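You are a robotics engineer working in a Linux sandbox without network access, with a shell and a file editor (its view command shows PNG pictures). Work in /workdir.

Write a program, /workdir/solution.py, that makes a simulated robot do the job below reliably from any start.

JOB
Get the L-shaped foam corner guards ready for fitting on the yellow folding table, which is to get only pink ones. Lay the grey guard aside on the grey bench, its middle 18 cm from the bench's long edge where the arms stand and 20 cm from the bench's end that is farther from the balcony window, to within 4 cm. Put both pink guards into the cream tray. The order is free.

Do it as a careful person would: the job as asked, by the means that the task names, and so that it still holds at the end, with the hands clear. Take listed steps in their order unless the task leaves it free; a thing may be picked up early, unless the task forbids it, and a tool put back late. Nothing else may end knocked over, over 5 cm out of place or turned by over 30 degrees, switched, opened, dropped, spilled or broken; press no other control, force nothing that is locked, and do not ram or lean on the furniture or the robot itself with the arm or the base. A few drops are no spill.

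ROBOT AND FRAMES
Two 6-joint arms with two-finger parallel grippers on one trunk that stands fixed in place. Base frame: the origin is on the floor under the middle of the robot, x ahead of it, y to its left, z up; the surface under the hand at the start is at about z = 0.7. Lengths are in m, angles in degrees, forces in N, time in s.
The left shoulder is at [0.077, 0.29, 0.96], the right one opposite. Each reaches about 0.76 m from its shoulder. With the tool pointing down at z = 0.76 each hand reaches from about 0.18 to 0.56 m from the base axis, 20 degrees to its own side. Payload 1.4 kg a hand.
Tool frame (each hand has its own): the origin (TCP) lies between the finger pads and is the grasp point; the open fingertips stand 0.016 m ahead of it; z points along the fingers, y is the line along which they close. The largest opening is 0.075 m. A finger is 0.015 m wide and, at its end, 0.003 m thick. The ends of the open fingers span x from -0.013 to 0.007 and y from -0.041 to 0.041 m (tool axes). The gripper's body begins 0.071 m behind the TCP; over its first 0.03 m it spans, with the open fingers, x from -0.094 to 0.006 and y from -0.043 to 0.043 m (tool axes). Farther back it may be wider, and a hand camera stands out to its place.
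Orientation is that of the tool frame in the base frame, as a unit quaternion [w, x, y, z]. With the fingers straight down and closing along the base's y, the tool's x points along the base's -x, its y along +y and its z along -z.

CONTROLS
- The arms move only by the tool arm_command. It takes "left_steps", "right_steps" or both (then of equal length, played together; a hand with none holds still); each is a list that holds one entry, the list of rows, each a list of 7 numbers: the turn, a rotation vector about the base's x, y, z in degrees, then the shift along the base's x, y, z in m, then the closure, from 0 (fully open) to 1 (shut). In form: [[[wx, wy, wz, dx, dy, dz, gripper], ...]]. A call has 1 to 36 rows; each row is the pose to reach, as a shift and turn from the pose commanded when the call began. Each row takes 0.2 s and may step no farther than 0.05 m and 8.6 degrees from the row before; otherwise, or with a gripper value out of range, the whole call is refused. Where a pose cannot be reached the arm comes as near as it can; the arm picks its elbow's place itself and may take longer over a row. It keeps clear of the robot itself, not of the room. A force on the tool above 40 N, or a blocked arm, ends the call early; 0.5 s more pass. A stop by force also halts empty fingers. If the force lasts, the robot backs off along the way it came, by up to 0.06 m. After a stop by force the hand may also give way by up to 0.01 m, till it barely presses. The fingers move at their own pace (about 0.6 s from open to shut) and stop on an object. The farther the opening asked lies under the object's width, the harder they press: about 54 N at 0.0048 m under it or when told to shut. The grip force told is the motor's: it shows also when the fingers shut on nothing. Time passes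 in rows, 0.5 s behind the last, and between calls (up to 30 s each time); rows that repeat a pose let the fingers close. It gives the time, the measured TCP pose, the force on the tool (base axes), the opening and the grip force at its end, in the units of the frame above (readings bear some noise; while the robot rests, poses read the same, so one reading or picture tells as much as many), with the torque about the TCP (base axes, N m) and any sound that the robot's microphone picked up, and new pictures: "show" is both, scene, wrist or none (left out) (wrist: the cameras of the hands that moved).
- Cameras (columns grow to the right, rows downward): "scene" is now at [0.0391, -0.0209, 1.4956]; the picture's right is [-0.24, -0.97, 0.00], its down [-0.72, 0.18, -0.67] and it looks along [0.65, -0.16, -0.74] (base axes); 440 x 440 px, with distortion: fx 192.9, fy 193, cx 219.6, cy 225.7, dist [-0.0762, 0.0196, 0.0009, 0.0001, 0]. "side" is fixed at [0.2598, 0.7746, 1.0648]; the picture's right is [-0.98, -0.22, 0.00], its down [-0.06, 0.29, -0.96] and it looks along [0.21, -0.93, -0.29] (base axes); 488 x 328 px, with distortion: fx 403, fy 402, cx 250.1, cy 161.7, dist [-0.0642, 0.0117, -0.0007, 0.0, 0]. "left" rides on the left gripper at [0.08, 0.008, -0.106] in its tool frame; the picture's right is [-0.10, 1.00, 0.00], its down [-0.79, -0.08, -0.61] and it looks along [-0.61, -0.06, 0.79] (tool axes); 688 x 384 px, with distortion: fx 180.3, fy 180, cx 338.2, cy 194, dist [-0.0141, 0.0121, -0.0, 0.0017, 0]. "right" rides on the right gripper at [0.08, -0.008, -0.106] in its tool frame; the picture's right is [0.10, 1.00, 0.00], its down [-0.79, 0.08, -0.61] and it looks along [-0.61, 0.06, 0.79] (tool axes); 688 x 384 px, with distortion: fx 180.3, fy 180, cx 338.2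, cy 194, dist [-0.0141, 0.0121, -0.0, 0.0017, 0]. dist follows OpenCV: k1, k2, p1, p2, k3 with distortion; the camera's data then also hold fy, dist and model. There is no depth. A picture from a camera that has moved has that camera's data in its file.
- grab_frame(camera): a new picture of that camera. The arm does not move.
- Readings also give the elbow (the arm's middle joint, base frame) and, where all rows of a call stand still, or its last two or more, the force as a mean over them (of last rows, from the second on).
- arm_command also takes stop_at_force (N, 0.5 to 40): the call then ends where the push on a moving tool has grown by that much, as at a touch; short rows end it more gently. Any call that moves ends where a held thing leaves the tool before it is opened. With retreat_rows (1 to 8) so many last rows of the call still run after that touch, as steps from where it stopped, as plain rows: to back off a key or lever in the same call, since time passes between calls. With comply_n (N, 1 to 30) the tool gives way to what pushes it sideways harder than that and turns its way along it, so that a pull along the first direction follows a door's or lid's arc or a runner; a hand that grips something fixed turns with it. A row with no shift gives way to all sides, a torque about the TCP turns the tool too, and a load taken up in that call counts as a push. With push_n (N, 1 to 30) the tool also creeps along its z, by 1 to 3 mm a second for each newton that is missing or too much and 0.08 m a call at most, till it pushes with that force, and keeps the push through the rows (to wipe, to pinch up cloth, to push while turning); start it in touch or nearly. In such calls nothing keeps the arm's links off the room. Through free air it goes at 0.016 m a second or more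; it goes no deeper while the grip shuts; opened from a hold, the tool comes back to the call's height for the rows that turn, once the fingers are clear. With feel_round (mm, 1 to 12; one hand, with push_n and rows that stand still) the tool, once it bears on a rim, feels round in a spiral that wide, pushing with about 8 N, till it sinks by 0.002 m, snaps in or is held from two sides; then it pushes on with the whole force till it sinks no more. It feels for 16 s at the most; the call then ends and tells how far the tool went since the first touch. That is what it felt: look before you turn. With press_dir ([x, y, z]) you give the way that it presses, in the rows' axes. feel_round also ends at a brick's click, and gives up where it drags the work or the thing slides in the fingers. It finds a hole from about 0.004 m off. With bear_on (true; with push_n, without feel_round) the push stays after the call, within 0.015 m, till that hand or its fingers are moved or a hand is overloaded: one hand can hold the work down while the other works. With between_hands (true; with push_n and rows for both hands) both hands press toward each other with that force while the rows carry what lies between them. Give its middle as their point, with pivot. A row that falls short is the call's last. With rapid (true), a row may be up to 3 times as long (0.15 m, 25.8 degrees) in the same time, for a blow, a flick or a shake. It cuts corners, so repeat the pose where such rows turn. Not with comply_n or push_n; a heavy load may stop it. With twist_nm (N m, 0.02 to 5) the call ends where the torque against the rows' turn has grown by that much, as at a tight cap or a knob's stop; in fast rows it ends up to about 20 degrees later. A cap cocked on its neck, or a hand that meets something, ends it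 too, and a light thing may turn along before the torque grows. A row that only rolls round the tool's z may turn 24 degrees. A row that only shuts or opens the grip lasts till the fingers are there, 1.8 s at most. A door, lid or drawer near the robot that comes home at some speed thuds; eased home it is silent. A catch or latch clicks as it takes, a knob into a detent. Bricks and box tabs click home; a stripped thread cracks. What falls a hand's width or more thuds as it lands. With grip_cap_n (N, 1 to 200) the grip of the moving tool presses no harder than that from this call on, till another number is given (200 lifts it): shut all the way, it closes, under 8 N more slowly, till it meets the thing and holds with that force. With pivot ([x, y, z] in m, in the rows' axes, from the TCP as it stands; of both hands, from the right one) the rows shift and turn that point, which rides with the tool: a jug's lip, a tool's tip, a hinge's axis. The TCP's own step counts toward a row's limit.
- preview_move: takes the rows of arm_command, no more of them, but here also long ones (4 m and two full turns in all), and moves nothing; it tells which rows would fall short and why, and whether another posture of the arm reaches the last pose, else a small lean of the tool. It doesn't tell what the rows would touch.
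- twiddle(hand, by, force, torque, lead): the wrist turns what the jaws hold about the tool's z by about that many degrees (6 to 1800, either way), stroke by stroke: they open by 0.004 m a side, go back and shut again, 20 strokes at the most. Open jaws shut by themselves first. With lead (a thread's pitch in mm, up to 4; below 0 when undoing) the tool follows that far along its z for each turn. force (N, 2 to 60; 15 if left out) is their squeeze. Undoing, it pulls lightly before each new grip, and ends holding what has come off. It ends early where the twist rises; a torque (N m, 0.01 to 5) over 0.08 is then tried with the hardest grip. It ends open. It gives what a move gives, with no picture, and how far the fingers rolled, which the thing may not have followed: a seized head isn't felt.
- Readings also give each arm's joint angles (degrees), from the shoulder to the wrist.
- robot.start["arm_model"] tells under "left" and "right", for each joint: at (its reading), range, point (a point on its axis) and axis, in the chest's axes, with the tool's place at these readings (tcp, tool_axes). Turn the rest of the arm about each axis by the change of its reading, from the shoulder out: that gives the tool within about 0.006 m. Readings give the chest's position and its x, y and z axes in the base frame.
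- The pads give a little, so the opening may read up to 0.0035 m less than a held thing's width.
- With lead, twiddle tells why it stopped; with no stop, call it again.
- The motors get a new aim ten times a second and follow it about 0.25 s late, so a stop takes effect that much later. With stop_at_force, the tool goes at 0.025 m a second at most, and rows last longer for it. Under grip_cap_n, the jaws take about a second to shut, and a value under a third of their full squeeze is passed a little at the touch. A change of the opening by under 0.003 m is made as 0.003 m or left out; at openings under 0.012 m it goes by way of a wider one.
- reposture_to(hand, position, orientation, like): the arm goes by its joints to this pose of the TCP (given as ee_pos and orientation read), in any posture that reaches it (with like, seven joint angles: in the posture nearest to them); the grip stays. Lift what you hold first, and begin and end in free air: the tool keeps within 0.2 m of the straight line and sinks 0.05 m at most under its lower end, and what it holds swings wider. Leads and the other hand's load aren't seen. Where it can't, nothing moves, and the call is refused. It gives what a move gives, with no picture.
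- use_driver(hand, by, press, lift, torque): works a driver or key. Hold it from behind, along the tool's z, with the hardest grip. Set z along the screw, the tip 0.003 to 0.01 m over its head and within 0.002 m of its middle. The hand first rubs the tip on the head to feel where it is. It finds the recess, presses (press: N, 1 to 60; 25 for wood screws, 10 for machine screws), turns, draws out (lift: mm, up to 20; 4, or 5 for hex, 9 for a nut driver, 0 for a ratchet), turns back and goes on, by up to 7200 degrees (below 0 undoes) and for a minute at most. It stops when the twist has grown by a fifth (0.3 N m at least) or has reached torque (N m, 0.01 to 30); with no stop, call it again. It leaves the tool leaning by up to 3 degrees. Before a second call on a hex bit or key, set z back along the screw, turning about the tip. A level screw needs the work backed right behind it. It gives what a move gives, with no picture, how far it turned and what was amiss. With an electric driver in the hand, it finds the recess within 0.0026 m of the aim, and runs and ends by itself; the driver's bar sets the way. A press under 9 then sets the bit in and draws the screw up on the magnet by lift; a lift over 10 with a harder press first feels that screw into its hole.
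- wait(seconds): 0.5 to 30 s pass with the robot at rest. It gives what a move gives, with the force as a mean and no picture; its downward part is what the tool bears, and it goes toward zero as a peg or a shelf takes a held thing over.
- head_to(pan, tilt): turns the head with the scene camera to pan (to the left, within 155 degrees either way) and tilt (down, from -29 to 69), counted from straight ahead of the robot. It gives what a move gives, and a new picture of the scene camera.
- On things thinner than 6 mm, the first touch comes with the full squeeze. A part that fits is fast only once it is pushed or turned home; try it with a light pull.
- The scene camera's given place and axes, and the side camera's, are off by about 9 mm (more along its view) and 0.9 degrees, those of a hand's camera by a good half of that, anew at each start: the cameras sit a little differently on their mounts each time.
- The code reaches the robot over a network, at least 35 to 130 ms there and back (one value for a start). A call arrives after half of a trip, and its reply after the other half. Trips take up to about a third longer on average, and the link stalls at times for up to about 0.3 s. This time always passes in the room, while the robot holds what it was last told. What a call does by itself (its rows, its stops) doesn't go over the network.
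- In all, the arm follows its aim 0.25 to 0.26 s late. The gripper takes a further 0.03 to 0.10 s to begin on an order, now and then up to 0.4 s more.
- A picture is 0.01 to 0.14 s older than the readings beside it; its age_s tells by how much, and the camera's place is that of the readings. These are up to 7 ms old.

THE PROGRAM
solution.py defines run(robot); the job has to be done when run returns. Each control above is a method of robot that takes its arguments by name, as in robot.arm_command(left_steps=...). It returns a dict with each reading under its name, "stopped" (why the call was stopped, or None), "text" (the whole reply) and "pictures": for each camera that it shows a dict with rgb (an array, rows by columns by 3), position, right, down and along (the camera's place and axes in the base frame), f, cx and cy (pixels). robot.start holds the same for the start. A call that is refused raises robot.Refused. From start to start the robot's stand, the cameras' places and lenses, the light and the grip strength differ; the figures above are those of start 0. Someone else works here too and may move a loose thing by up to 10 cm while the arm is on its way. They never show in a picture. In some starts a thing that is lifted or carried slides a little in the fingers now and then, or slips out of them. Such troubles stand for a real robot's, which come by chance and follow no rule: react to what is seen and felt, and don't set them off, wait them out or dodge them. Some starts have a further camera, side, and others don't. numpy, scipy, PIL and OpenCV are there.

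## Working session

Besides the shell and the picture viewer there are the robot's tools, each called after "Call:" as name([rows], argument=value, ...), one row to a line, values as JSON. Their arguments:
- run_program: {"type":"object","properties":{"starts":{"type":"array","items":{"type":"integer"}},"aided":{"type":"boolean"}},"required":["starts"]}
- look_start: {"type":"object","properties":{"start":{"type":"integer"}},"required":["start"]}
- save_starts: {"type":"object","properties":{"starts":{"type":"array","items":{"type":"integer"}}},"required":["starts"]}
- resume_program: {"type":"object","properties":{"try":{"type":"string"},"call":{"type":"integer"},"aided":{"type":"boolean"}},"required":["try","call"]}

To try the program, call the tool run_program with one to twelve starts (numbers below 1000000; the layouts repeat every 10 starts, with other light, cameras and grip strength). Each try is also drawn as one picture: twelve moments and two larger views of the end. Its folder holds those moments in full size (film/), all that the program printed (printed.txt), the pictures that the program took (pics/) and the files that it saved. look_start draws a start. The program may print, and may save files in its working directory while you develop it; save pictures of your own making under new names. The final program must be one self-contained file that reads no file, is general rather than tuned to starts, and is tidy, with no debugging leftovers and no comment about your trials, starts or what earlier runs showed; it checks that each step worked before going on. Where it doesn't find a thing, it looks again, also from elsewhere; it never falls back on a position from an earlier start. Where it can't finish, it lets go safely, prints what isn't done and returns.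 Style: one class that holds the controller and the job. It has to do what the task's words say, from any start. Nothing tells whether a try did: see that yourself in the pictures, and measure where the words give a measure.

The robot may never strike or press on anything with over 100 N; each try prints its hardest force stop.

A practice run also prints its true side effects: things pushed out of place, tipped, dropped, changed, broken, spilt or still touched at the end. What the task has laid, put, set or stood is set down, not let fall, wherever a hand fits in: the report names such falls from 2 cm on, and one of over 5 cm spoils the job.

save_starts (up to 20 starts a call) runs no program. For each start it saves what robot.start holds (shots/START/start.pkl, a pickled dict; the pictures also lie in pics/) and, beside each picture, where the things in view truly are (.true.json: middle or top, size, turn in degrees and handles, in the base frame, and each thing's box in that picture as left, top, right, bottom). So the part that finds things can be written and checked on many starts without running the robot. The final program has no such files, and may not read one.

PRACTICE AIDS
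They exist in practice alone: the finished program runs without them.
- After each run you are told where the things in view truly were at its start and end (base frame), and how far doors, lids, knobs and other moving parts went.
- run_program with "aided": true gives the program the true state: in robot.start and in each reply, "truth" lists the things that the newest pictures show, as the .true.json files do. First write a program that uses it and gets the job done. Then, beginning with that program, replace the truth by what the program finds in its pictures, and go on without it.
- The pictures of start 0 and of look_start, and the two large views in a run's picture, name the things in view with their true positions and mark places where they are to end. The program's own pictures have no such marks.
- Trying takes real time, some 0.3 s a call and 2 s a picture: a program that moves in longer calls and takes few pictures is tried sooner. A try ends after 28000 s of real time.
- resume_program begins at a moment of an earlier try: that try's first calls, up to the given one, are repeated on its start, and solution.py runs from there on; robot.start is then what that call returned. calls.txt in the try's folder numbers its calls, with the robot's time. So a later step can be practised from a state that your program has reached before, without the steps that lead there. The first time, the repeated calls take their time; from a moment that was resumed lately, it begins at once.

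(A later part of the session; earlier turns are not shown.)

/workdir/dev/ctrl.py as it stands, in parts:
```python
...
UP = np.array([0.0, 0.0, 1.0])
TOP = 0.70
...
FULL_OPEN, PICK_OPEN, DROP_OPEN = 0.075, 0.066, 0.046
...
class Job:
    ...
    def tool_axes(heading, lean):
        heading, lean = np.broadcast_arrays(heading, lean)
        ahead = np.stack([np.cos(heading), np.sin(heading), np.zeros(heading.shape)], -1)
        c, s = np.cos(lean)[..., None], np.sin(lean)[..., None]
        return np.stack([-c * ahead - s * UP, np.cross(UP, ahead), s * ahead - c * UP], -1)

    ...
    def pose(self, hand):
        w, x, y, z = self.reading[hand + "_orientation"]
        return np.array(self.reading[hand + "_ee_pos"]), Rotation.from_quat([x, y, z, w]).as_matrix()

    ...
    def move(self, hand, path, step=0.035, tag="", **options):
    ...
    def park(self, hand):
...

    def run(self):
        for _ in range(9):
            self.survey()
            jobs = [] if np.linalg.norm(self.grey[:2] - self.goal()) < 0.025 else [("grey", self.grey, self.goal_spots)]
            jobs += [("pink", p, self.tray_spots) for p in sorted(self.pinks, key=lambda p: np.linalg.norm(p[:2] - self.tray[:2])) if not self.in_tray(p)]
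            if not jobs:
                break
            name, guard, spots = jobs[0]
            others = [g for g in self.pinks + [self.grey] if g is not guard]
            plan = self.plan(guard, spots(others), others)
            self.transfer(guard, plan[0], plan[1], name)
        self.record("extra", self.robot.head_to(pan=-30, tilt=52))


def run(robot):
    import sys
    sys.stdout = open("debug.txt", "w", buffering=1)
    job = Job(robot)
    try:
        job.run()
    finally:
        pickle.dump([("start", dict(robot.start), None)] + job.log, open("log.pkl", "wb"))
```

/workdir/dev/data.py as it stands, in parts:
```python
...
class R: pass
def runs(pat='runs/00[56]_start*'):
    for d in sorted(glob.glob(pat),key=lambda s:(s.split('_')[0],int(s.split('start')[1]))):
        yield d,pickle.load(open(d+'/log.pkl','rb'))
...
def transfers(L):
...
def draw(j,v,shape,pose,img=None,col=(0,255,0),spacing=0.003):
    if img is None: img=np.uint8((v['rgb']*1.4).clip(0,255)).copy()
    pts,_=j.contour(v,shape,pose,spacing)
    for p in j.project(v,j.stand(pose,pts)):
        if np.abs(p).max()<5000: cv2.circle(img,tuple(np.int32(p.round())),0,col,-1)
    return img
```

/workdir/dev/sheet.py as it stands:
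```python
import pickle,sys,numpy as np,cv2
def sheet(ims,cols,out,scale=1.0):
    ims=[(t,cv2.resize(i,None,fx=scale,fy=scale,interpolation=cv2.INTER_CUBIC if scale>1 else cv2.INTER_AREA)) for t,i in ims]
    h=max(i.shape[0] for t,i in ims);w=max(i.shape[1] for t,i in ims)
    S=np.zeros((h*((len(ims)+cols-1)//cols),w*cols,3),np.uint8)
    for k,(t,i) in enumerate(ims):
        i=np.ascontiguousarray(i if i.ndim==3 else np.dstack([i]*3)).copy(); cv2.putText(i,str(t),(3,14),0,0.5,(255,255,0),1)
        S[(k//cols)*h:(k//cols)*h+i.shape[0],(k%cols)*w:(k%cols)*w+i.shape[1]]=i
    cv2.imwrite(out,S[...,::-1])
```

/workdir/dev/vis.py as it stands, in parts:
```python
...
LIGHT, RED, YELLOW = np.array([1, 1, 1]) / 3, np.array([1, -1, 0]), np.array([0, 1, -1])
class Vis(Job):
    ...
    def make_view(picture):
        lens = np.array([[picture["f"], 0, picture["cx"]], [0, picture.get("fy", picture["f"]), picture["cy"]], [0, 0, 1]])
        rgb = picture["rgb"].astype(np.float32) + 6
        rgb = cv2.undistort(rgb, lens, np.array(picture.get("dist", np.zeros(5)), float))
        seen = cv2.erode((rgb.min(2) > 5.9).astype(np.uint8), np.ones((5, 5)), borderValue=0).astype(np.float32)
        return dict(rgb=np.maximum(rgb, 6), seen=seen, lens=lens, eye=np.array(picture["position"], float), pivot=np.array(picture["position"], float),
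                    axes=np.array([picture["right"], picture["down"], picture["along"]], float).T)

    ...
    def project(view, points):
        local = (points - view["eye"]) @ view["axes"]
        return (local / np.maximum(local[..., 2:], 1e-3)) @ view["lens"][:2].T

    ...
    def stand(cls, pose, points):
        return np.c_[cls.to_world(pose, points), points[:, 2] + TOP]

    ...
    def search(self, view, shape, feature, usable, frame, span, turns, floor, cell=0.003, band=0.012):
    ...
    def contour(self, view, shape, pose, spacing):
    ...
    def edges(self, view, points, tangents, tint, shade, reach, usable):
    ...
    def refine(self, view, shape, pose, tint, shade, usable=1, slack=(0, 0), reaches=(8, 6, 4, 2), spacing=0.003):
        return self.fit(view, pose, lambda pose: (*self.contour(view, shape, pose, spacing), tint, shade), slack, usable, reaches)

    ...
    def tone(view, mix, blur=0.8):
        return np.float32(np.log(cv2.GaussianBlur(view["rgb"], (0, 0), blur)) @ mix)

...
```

View /workdir/view/s.png

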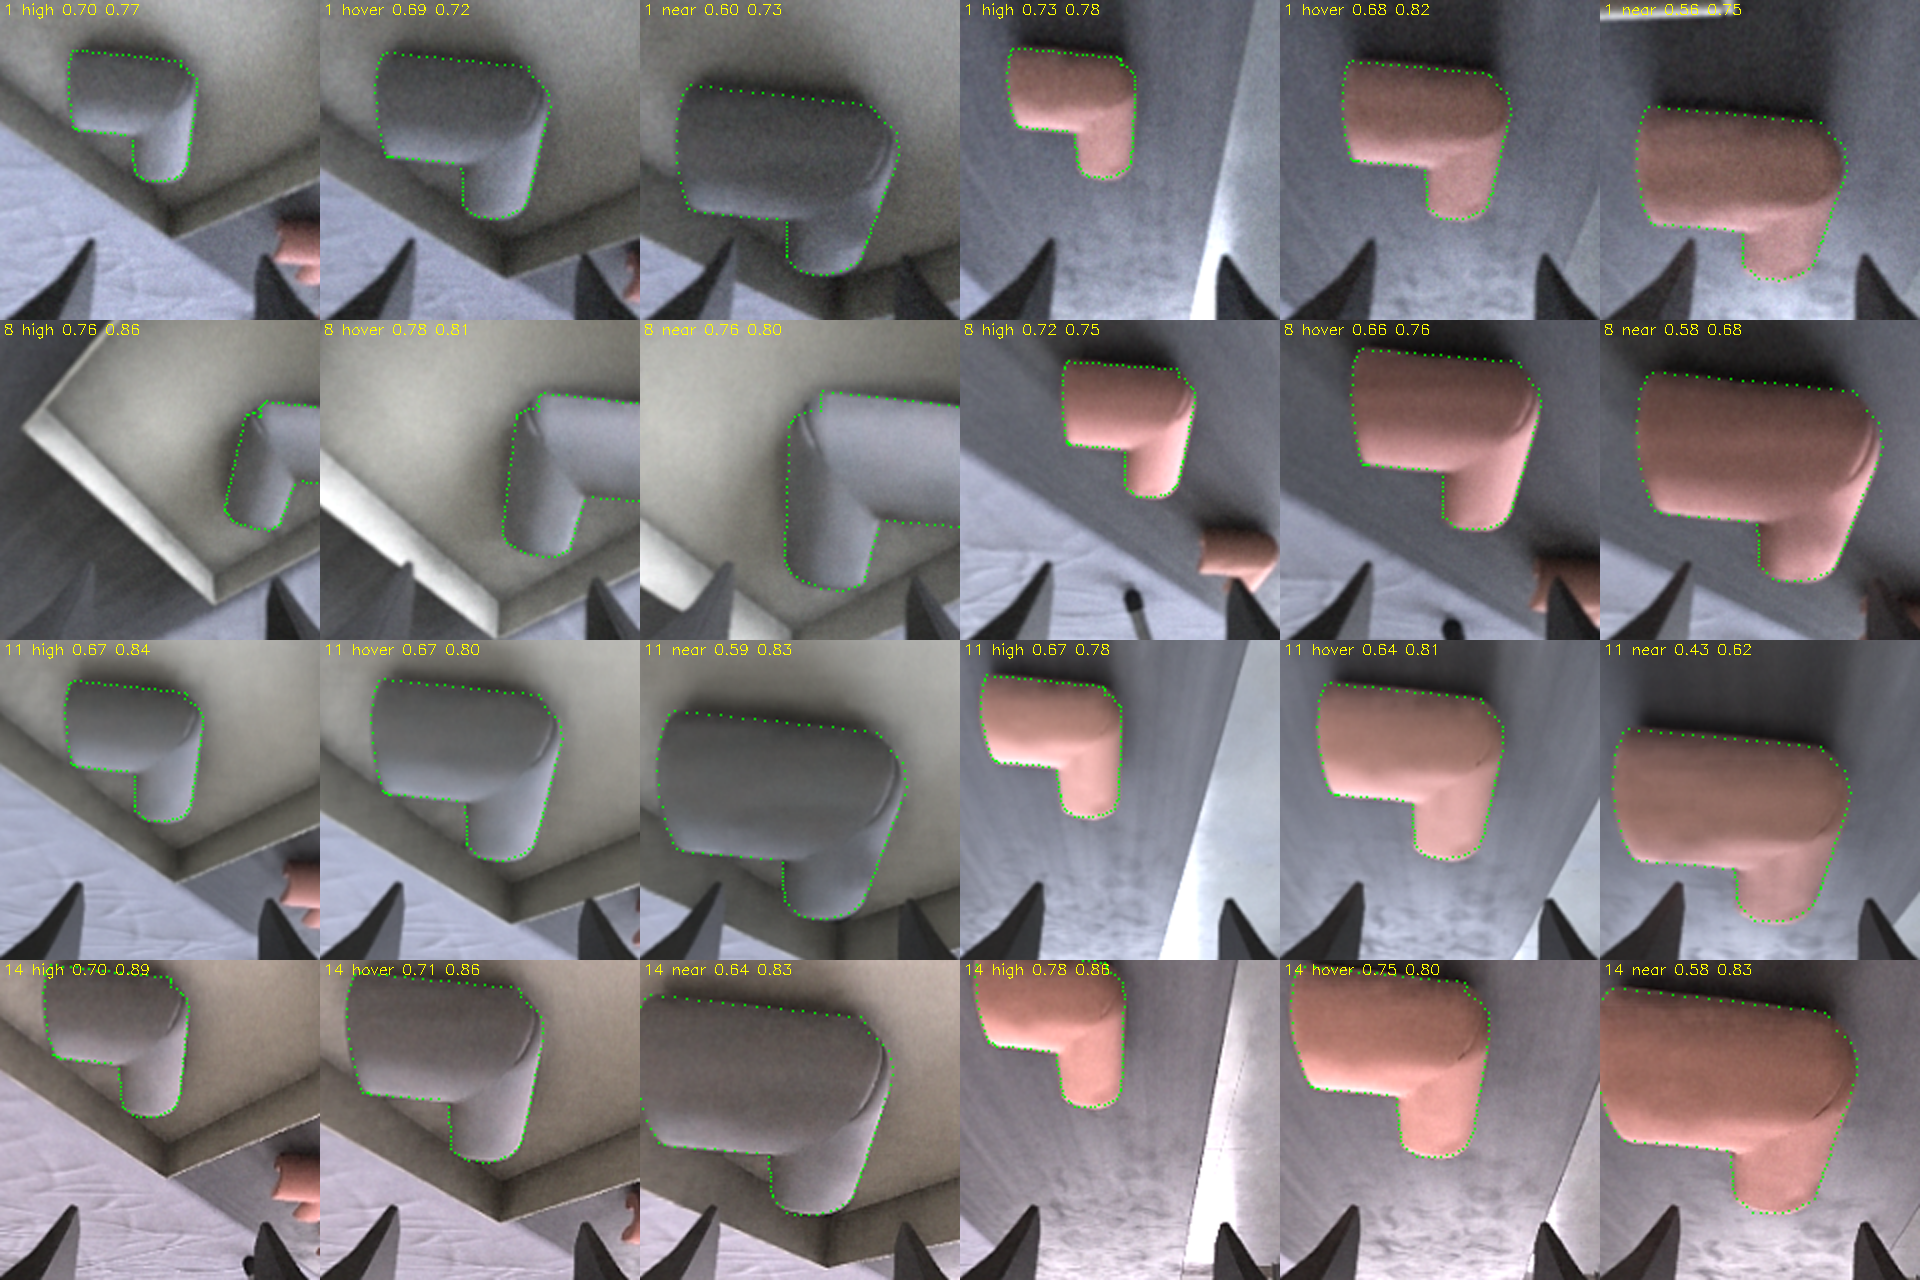

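```bash
cd /workdir && cat > dev/t14.py <<'E'
from data import *
from vis import *
from sheet import sheet
ims=[]
for d,L in runs():
    if d[14:] not in ('4','11','14','12','8','9'): continue
    r=R(); r.start=L[0][1]; j=Vis(r)
    c=next(transfers(L)); h=c['hand']; j.bench=c['T']['bench']
    j.reading=c['high']; v=j.make_view(j.reading['pictures'][h]); place,axes=j.pose(h); half=j.reading[h+'_opening']/2
    im=cv2.resize(np.uint8((v['rgb']*1.6).clip(0,255)),None,fx=3,fy=3,interpolation=cv2.INTER_CUBIC)
    for s in (1,-1):
        for x in (-0.013,0.007):
            for z in (0.016,0,-0.02,-0.04):
                p=j.project(v,place+axes@np.array([x,s*half,z])); cv2.circle(im,tuple(np.int32((p+0.5)*3)),2,(255,0,0) if x>0 else (0,255,0),-1)
    print(d,half,v['lens'][0,0],(v['eye']-place)@axes)
    ims.append((d[14:],im[450:950,720:1340]))
sheet(ims,3,'view/s.png',1.0)
E
python3 dev/t14.py
```

```text
runs/006_start4 0.033 180.3 [ 0.079 -0.008 -0.106]
runs/006_start8 0.033 180.3 [ 0.079 -0.008 -0.106]
runs/006_start9 0.03305 180.3 [ 0.079 -0.008 -0.106]
runs/006_start11 0.033 180.3 [ 0.079 -0.008 -0.106]
runs/006_start12 0.033 180.3 [ 0.079 -0.007 -0.106]
runs/006_start14 0.033 180.3 [ 0.079 -0.009 -0.106]
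```

View /workdir/view/s.png

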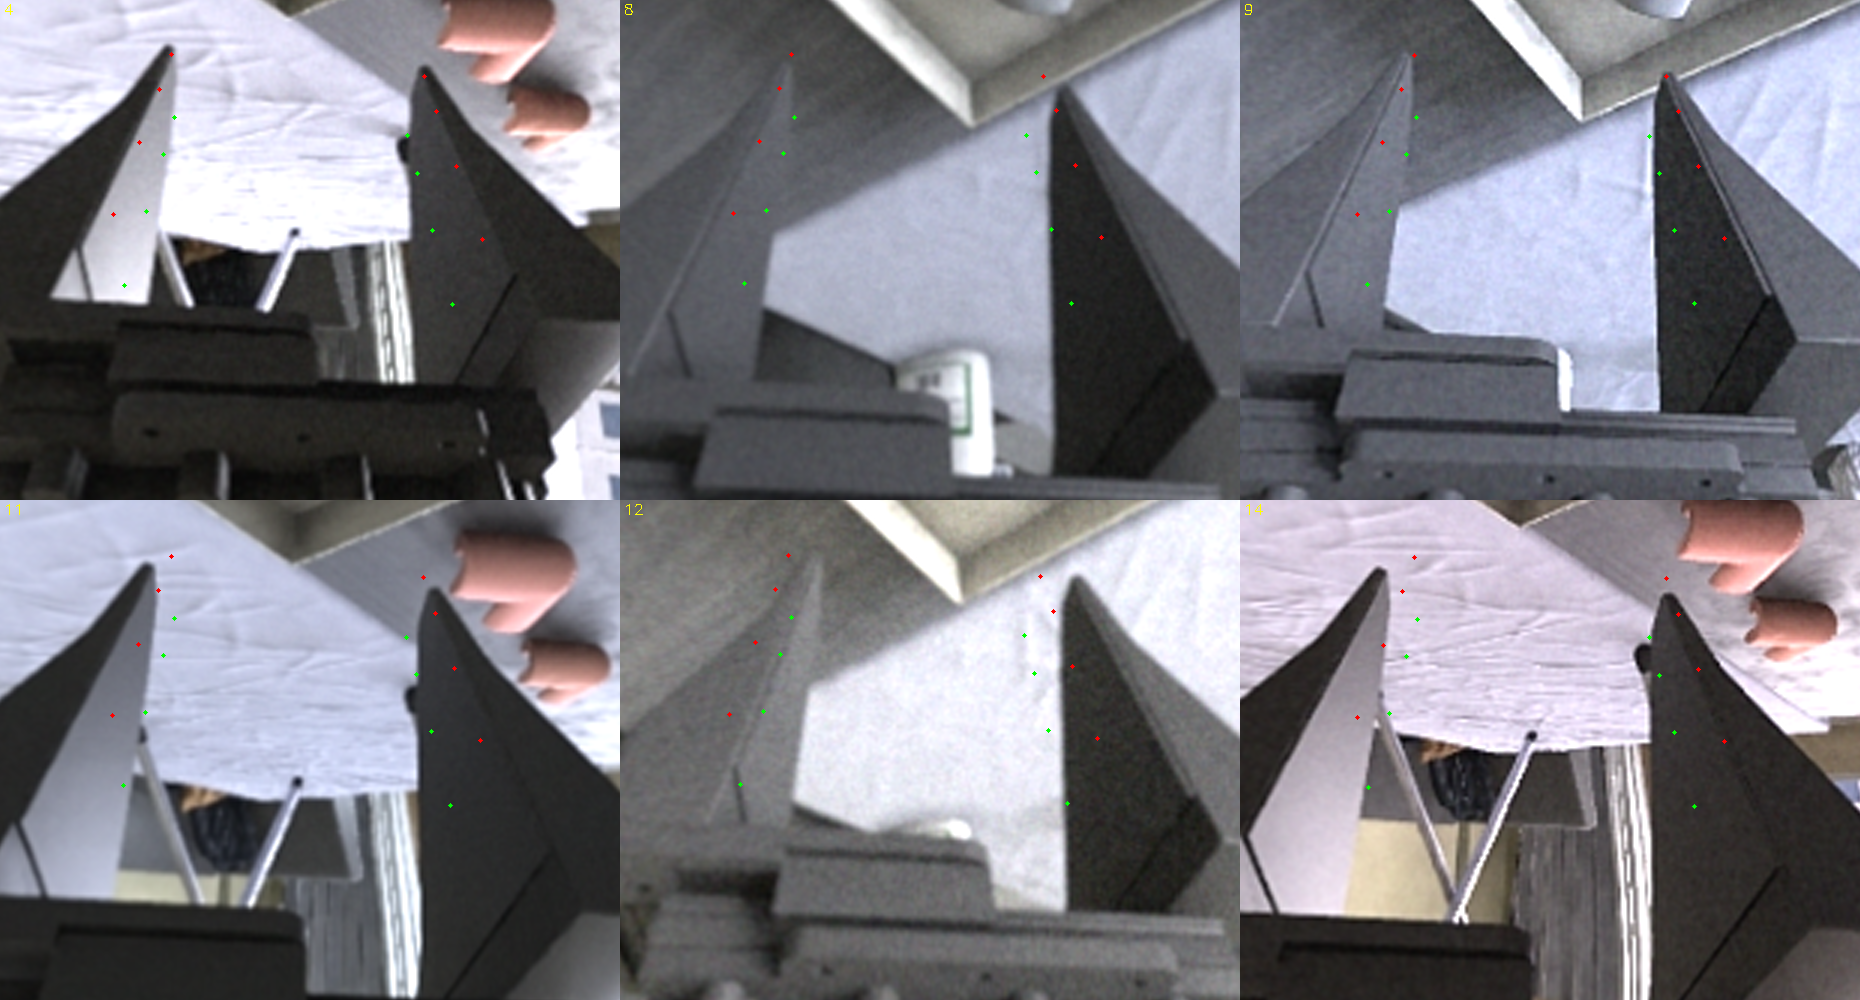

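```bash
cd /workdir && python3 - <<'E'
s=open('dev/ctrl.py').read()
a=s.index('    def run(self):'); b=s.index('def run(robot)')
s=s[:a]+'''    def run(self):
        for hand in self.arms:
            self.park(hand)
        for hand, side in (("left", 1), ("right", -1)):
            self.gap[hand] = PICK_OPEN
            self.move(hand, [(np.array([0.42, side * 0.1, 0.9]), self.tool_axes(-side * 0.1 - 0.05, np.radians(30)))], 0.045, tag="cal", show="wrist")
            self.move(hand, [(np.array([0.46, side * 0.1 - 0.05, 0.86]), self.tool_axes(-side * 0.1, np.radians(35)))], 0.045, tag="cal", show="wrist")
            self.park(hand)


'''+s[b:]
open('solution.py','w').write(s)
E
```

```text
(no output)
```

Call:
run_program(starts=[0,1,3,5,7,11,12,14,15,16,17,18], aided=true)

```text
start 0: the program ran to its end; ended at 20 s after 8 calls; force stops 0; side effects: none; picture: runs/007_start0/film.png
truly, at the start (base frame, m): spare corner guard middle [0.512, -0.08, 0.719], turned -90.0 degrees; grey bench top [0.465, 0.105, 0.7], turned -90.0 degrees; corner guard middle [0.492, 0.12, 0.717], turned -90.0 degrees; guard tray middle [0.49, -0.08, 0.717], turned -90.0 degrees; corner guard middle [0.512, 0.28, 0.717], turned -90.0 degrees
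truly, at the end (base frame, m): spare corner guard middle [0.512, -0.08, 0.719], turned -90.0 degrees; grey bench top [0.465, 0.105, 0.7], turned -90.0 degrees; corner guard middle [0.492, 0.12, 0.717], turned -90.0 degrees; guard tray middle [0.49, -0.08, 0.717], turned -90.0 degrees; corner guard middle [0.512, 0.28, 0.717], turned -90.0 degrees

start 1: the program ran to its end; ended at 20 s after 8 calls; force stops 0; side effects: none; picture: runs/007_start1/film.png
truly, at the start (base frame, m): spare corner guard middle [0.562, -0.08, 0.719], turned -90.0 degrees; grey bench top [0.515, 0.105, 0.7], turned -90.0 degrees; corner guard middle [0.542, 0.12, 0.717], turned -90.0 degrees; guard tray middle [0.54, -0.08, 0.717], turned -90.0 degrees; corner guard middle [0.562, 0.28, 0.717], turned -90.0 degrees
truly, at the end (base frame, m): spare corner guard middle [0.562, -0.08, 0.719], turned -90.0 degrees; grey bench top [0.515, 0.105, 0.7], turned -90.0 degrees; corner guard middle [0.542, 0.12, 0.717], turned -90.0 degrees; guard tray middle [0.54, -0.08, 0.717], turned -90.0 degrees; corner guard middle [0.562, 0.28, 0.717], turned -90.0 degrees

start 3: the program ran to its end; ended at 21 s after 8 calls; force stops 0; side effects: none; picture: runs/007_start3/film.png
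truly, at the start (base frame, m): spare corner guard middle [0.512, -0.08, 0.719], turned -90.0 degrees; grey bench top [0.465, 0.105, 0.7], turned -90.0 degrees; corner guard middle [0.492, 0.12, 0.717], turned -90.0 degrees; guard tray middle [0.49, -0.08, 0.717], turned -90.0 degrees; corner guard middle [0.512, 0.28, 0.717], turned -90.0 degrees
truly, at the end (base frame, m): spare corner guard middle [0.512, -0.08, 0.719], turned -90.0 degrees; grey bench top [0.465, 0.105, 0.7], turned -90.0 degrees; corner guard middle [0.492, 0.12, 0.717], turned -90.0 degrees; guard tray middle [0.49, -0.08, 0.717], turned -90.0 degrees; corner guard middle [0.512, 0.28, 0.717], turned -90.0 degrees

start 5: the program ran to its end; ended at 21 s after 8 calls; force stops 0; side effects: none; picture: runs/007_start5/film.png
truly, at the start (base frame, m): spare corner guard middle [0.512, -0.13, 0.719], turned -90.0 degrees; grey bench top [0.465, 0.055, 0.7], turned -90.0 degrees; corner guard middle [0.492, 0.07, 0.717], turned -90.0 degrees; guard tray middle [0.49, -0.13, 0.717], turned -90.0 degrees; corner guard middle [0.512, 0.23, 0.717], turned -90.0 degrees
truly, at the end (base frame, m): spare corner guard middle [0.512, -0.13, 0.719], turned -90.0 degrees; grey bench top [0.465, 0.055, 0.7], turned -90.0 degrees; corner guard middle [0.492, 0.07, 0.717], turned -90.0 degrees; guard tray middle [0.49, -0.13, 0.717], turned -90.0 degrees; corner guard middle [0.512, 0.23, 0.717], turned -90.0 degrees

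start 7: the program ran to its end; ended at 20 s after 8 calls; force stops 0; side effects: none; picture: runs/007_start7/film.png
truly, at the start (base frame, m): spare corner guard middle [0.562, -0.08, 0.719], turned -90.0 degrees; grey bench top [0.515, 0.105, 0.7], turned -90.0 degrees; corner guard middle [0.542, 0.12, 0.717], turned -90.0 degrees; guard tray middle [0.54, -0.08, 0.717], turned -90.0 degrees; corner guard middle [0.562, 0.28, 0.717], turned -90.0 degrees
truly, at the end (base frame, m): spare corner guard middle [0.562, -0.08, 0.719], turned -90.0 degrees; grey bench top [0.515, 0.105, 0.7], turned -90.0 degrees; corner guard middle [0.542, 0.12, 0.717], turned -90.0 degrees; guard tray middle [0.54, -0.08, 0.717], turned -90.0 degrees; corner guard middle [0.562, 0.28, 0.717], turned -90.0 degrees

start 11: the program ran to its end; ended at 21 s after 8 calls; force stops 0; side effects: none; picture: runs/007_start11/film.png
truly, at the start (base frame, m): spare corner guard middle [0.562, -0.08, 0.719], turned -90.0 degrees; grey bench top [0.515, 0.105, 0.7], turned -90.0 degrees; corner guard middle [0.542, 0.12, 0.717], turned -90.0 degrees; guard tray middle [0.54, -0.08, 0.717], turned -90.0 degrees; corner guard middle [0.562, 0.28, 0.717], turned -90.0 degrees
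truly, at the end (base frame, m): spare corner guard middle [0.562, -0.08, 0.719], turned -90.0 degrees; grey bench top [0.515, 0.105, 0.7], turned -90.0 degrees; corner guard middle [0.542, 0.12, 0.717], turned -90.0 degrees; guard tray middle [0.54, -0.08, 0.717], turned -90.0 degrees; corner guard middle [0.562, 0.28, 0.717], turned -90.0 degrees

start 12: the program ran to its end; ended at 20 s after 8 calls; force stops 0; side effects: none; picture: runs/007_start12/film.png
truly, at the start (base frame, m): spare corner guard middle [0.512, -0.13, 0.719], turned -90.0 degrees; grey bench top [0.465, 0.055, 0.7], turned -90.0 degrees; corner guard middle [0.492, 0.07, 0.717], turned -90.0 degrees; guard tray middle [0.49, -0.13, 0.717], turned -90.0 degrees; corner guard middle [0.512, 0.23, 0.717], turned -90.0 degrees
truly, at the end (base frame, m): spare corner guard middle [0.512, -0.13, 0.719], turned -90.0 degrees; grey bench top [0.465, 0.055, 0.7], turned -90.0 degrees; corner guard middle [0.492, 0.07, 0.717], turned -90.0 degrees; guard tray middle [0.49, -0.13, 0.717], turned -90.0 degrees; corner guard middle [0.512, 0.23, 0.717], turned -90.0 degrees

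start 14: the program ran to its end; ended at 21 s after 8 calls; force stops 0; side effects: none; picture: runs/007_start14/film.png
truly, at the start (base frame, m): spare corner guard middle [0.562, -0.08, 0.719], turned -90.0 degrees; grey bench top [0.515, 0.105, 0.7], turned -90.0 degrees; corner guard middle [0.542, 0.12, 0.717], turned -90.0 degrees; guard tray middle [0.54, -0.08, 0.717], turned -90.0 degrees; corner guard middle [0.562, 0.28, 0.717], turned -90.0 degrees
truly, at the end (base frame, m): spare corner guard middle [0.562, -0.08, 0.719], turned -90.0 degrees; grey bench top [0.515, 0.105, 0.7], turned -90.0 degrees; corner guard middle [0.542, 0.12, 0.717], turned -90.0 degrees; guard tray middle [0.54, -0.08, 0.717], turned -90.0 degrees; corner guard middle [0.562, 0.28, 0.717], turned -90.0 degrees

start 15: the program ran to its end; ended at 20 s after 8 calls; force stops 0; side effects: none; picture: runs/007_start15/film.png
truly, at the start (base frame, m): spare corner guard middle [0.512, -0.13, 0.719], turned -90.0 degrees; grey bench top [0.465, 0.055, 0.7], turned -90.0 degrees; corner guard middle [0.492, 0.07, 0.717], turned -90.0 degrees; guard tray middle [0.49, -0.13, 0.717], turned -90.0 degrees; corner guard middle [0.512, 0.23, 0.717], turned -90.0 degrees
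truly, at the end (base frame, m): spare corner guard middle [0.512, -0.13, 0.719], turned -90.0 degrees; grey bench top [0.465, 0.055, 0.7], turned -90.0 degrees; corner guard middle [0.492, 0.07, 0.717], turned -90.0 degrees; guard tray middle [0.49, -0.13, 0.717], turned -90.0 degrees; corner guard middle [0.512, 0.23, 0.717], turned -90.0 degrees

start 16: the program ran to its end; ended at 21 s after 8 calls; force stops 0; side effects: none; picture: runs/007_start16/film.png
truly, at the start (base frame, m): spare corner guard middle [0.512, -0.08, 0.719], turned -90.0 degrees; grey bench top [0.465, 0.105, 0.7], turned -90.0 degrees; corner guard middle [0.492, 0.12, 0.717], turned -90.0 degrees; guard tray middle [0.49, -0.08, 0.717], turned -90.0 degrees; corner guard middle [0.512, 0.28, 0.717], turned -90.0 degrees
truly, at the end (base frame, m): spare corner guard middle [0.512, -0.08, 0.719], turned -90.0 degrees; grey bench top [0.465, 0.105, 0.7], turned -90.0 degrees; corner guard middle [0.492, 0.12, 0.717], turned -90.0 degrees; guard tray middle [0.49, -0.08, 0.717], turned -90.0 degrees; corner guard middle [0.512, 0.28, 0.717], turned -90.0 degrees

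start 17: the program ran to its end; ended at 20 s after 8 calls; force stops 0; side effects: none; picture: runs/007_start17/film.png
truly, at the start (base frame, m): spare corner guard middle [0.562, -0.08, 0.719], turned -90.0 degrees; grey bench top [0.515, 0.105, 0.7], turned -90.0 degrees; corner guard middle [0.542, 0.12, 0.717], turned -90.0 degrees; guard tray middle [0.54, -0.08, 0.717], turned -90.0 degrees; corner guard middle [0.562, 0.28, 0.717], turned -90.0 degrees
truly, at the end (base frame, m): spare corner guard middle [0.562, -0.08, 0.719], turned -90.0 degrees; grey bench top [0.515, 0.105, 0.7], turned -90.0 degrees; corner guard middle [0.542, 0.12, 0.717], turned -90.0 degrees; guard tray middle [0.54, -0.08, 0.717], turned -90.0 degrees; corner guard middle [0.562, 0.28, 0.717], turned -90.0 degrees

start 18: the program ran to its end; ended at 21 s after 8 calls; force stops 0; side effects: none; picture: runs/007_start18/film.png
truly, at the start (base frame, m): spare corner guard middle [0.512, -0.13, 0.719], turned -90.0 degrees; grey bench top [0.465, 0.055, 0.7], turned -90.0 degrees; corner guard middle [0.492, 0.07, 0.717], turned -90.0 degrees; guard tray middle [0.49, -0.13, 0.717], turned -90.0 degrees; corner guard middle [0.512, 0.23, 0.717], turned -90.0 degrees
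truly, at the end (base frame, m): spare corner guard middle [0.512, -0.13, 0.719], turned -90.0 degrees; grey bench top [0.465, 0.055, 0.7], turned -90.0 degrees; corner guard middle [0.492, 0.07, 0.717], turned -90.0 degrees; guard tray middle [0.49, -0.13, 0.717], turned -90.0 degrees; corner guard middle [0.512, 0.23, 0.717], turned -90.0 degrees
```

```bash
cd /workdir && cat > dev/t15.py <<'E'
from data import *
from sheet import sheet
ims=[]
for d,L in runs('runs/007*'):
    for t,r,a in L:
        if t=='cal':
            h=[h for h in ('left','right') if h in r['pictures']][0]
            ims.append((d[14:]+h[0],r['pictures'][h]['rgb'][110:300,220:460]))
sheet(ims,8,'view/s.png',1.0)
E
python3 dev/t15.py
```

```text
(no output)
```

View /workdir/view/s.png

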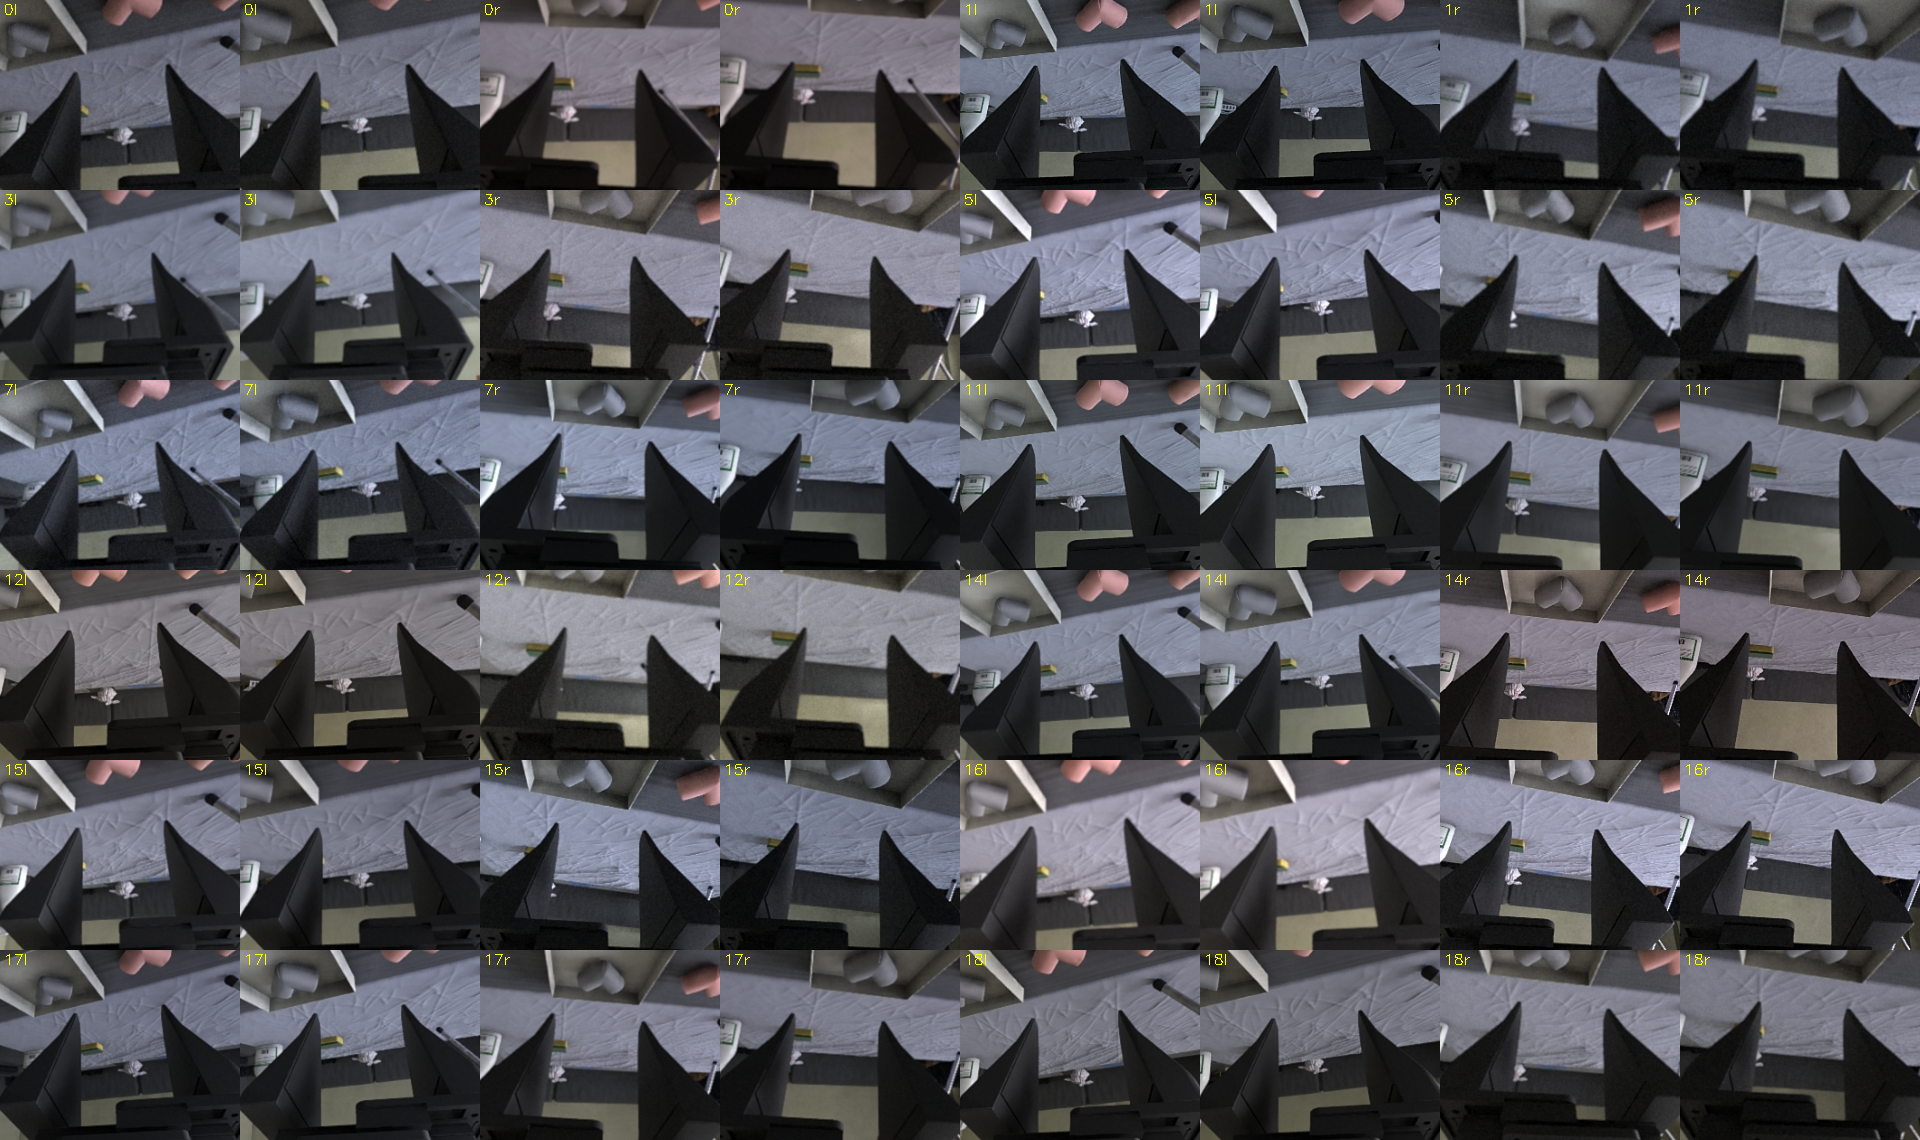

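```bash
cd /workdir && cat > dev/t16.py <<'E'
from data import *
from vis import *
from sheet import sheet
import itertools
items=[]
for d,L in runs('runs/007*'):
    r=R(); r.start=L[0][1]; j=Vis(r)
    for t,r,a in L:
        if t=='cal':
            h=[h for h in ('left','right') if h in r['pictures']][0]
            j.reading=r; v=j.make_view(r['pictures'][h]); place,axes=j.pose(h); F=axes*[1,-1,-1]
            v.update(eye=(v['eye']-place)@F+(TOP+0.016)*UP,axes=F.T@v['axes'],pivot=(TOP+0.016)*UP)
            v['light']=j.tone(v,LIGHT)
            items.append((d[14:]+h[0],v,r[h+'_opening']/2))
def shape(par,half):
    t0,t1,x1,x2,x0=par
    P=np.array([[x0,half,0],[x0,half+t0,0],[x1,half,0],[0.009,half+t1,0.028],[x2,half,0.028],[0.009,half,0.028]])
    return [P,P*[1,-1,1]]
def ev(par,show=False):
    out=[];ims=[]
    for name,v,half in items:
        S=shape(par,half)
        if 'p' not in v: v['s'],v['p']=j.search(v,S,-v['light'],1,np.zeros(3),[0.02,0.02],[0],0.2,0.001,0.005)
        q,p,v2=j.refine(v,S,v['p'],-LIGHT,0,1,(0.01,0),reaches=(8,6,4,2,2),spacing=0.001)
        pts,tan=j.contour(v2,S,p,0.001); X=j.stand(p,pts); f,n,tr,_=j.edges(v2,X,tan,-LIGHT,0,2,1); m=((j.project(v2,X)-f)*n).sum(1)
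        rms=np.sqrt(np.sum(tr*np.minimum(m**2,1))/tr.sum())
        out.append([q,*(p*[1000,1000,57]),v2['change'][0]*1000,rms])
        if show:
            print(name,round(v['s'],2),np.round(out[-1],2)); ims.append((name,draw(j,v2,S,p,spacing=0.002)[150:230,270:410]))
    if show: sheet(ims[::2],6,'view/s.png',2.2)
    return np.array(out)
par=np.array([0.003,0.008,-0.008,-0.016,0.007])
best=ev(par)[:,-1].mean()
for step in (0.002,0.001):
  for k in range(4):
    for s in (1,-1):
        for _ in range(4):
            q=par.copy(); q[k]+=s*step*(0.5 if k<2 else 2); e=ev(q)[:,-1].mean()
            if e<best: best,par=e,q
            else: break
  print(par*1000,best)
o=ev(par,True); print(o.mean(0),o.std(0), (o[::2]-o[1::2]).std(0))
E
python3 dev/t16.py
```

```text
[  5.   9.   8. -16.   7.] 0.40971835028044906
[  5.5   9.   12.  -16.    7. ] 0.38750218400800734
0l 0.4 [ 0.65 -6.   -3.55 -1.9   4.31  0.41]
0l 0.41 [ 0.64 -5.61 -3.44 -1.31  3.88  0.36]
0r 0.47 [ 0.57 -6.94  1.84  0.09 -3.58  0.36]
0r 0.46 [ 0.6  -7.04  1.96  0.52 -4.18  0.35]
1l 0.57 [ 0.66 -6.39 -0.55 -2.41 -7.3   0.39]
1l 0.54 [ 0.65 -6.12 -0.59 -1.58 -6.29  0.4 ]
1r 0.54 [ 0.64 -5.85 -0.82  0.8  -6.43  0.35]
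1r 0.53 [ 0.62 -5.74 -0.42  1.33 -6.01  0.42]
3l 0.55 [  0.65 -13.01   5.68  -2.91 -10.41   0.41]
3l 0.5 [  0.64 -12.71   5.41  -2.81  -9.91   0.45]
3r 0.53 [ 0.66 -6.12  5.77  0.82 -6.91  0.31]
3r 0.52 [ 0.65 -6.15  5.55  0.87 -7.14  0.37]
5l 0.46 [ 0.65 -2.57 -1.4  -1.57  0.57  0.35]
5l 0.44 [ 0.63 -2.74 -1.62 -1.44  0.51  0.37]
5r 0.52 [  0.65 -10.28   0.33   1.5   -3.32   0.37]
5r 0.49 [  0.63 -10.17   0.47   2.32  -3.98   0.38]
7l 0.51 [ 0.67 -9.93  2.49 -1.4  -6.05  0.43]
7l 0.45 [  0.65 -10.18   2.19  -2.17  -7.34   0.36]
7r 0.54 [ 0.64  0.54 -2.99  1.57 -5.22  0.43]
7r 0.47 [ 0.61  0.86 -2.81  2.51 -4.2   0.48]
11l 0.46 [ 0.64 -0.06  1.27 -1.62 -0.72  0.41]
11l 0.44 [ 0.61  0.47  1.63 -1.21 -0.45  0.41]
11r 0.39 [ 0.64 -1.43  1.96  1.51  4.2   0.34]
11r 0.39 [ 0.62 -0.97  2.11  1.73  4.23  0.34]
12l 0.53 [ 0.63  1.05  2.35 -1.95 -5.26  0.36]
12l 0.54 [ 0.65  0.93  2.05 -2.23 -4.57  0.4 ]
12r 0.52 [ 0.62 -3.92 -6.9   2.82 -5.61  0.46]
12r 0.49 [ 0.61 -4.74 -6.73  3.96 -8.45  0.4 ]
14l 0.52 [  0.67 -10.64   0.59  -2.36  -4.28   0.41]
14l 0.46 [  0.66 -10.56   0.75  -2.23  -4.5    0.4 ]
14r 0.39 [ 0.64 -2.64  3.84  1.54  4.53  0.37]
14r 0.36 [ 0.59 -2.43  3.47  0.57  4.52  0.38]
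15l 0.51 [ 0.66 -5.36 -2.62 -1.85 -2.52  0.36]
15l 0.49 [ 0.65 -5.43 -2.41 -1.31 -2.85  0.37]
15r 0.51 [ 0.63 -7.87 -1.08  1.55 -3.95  0.37]
15r 0.51 [ 0.64 -7.9  -0.49  2.16 -3.99  0.43]
16l 0.37 [ 0.62  0.12 -0.88 -2.2   4.51  0.39]
16l 0.38 [ 0.62  0.4  -0.58 -1.8   5.05  0.37]
16r 0.5 [ 0.65 -7.95  4.48  0.39 -5.32  0.35]
16r 0.47 [ 0.63 -7.79  4.41  0.57 -4.85  0.41]
17l 0.51 [ 0.66 -3.52 -1.27 -0.56 -5.71  0.39]
17l 0.46 [ 0.67 -3.75 -1.82 -0.98 -6.    0.38]
17r 0.45 [ 0.6  -4.94  0.24  0.74  0.4   0.36]
17r 0.41 [ 0.59 -4.72  0.32  1.08  0.76  0.37]
18l 0.53 [ 0.66 -6.99  0.62 -1.64 -3.72  0.42]
18l 0.49 [ 0.65 -7.49  0.44 -2.35 -5.12  0.37]
18r 0.57 [ 0.65  2.3  -1.76  2.89 -6.95  0.4 ]
18r 0.55 [ 0.61  1.91 -1.68  2.7  -7.9   0.44]
[ 0.635 -4.918  0.329 -0.152 -3.198  0.388] [0.023 3.97  2.87  1.845 4.188 0.034] [0.018 0.314 0.27  0.534 0.838 0.038]
```

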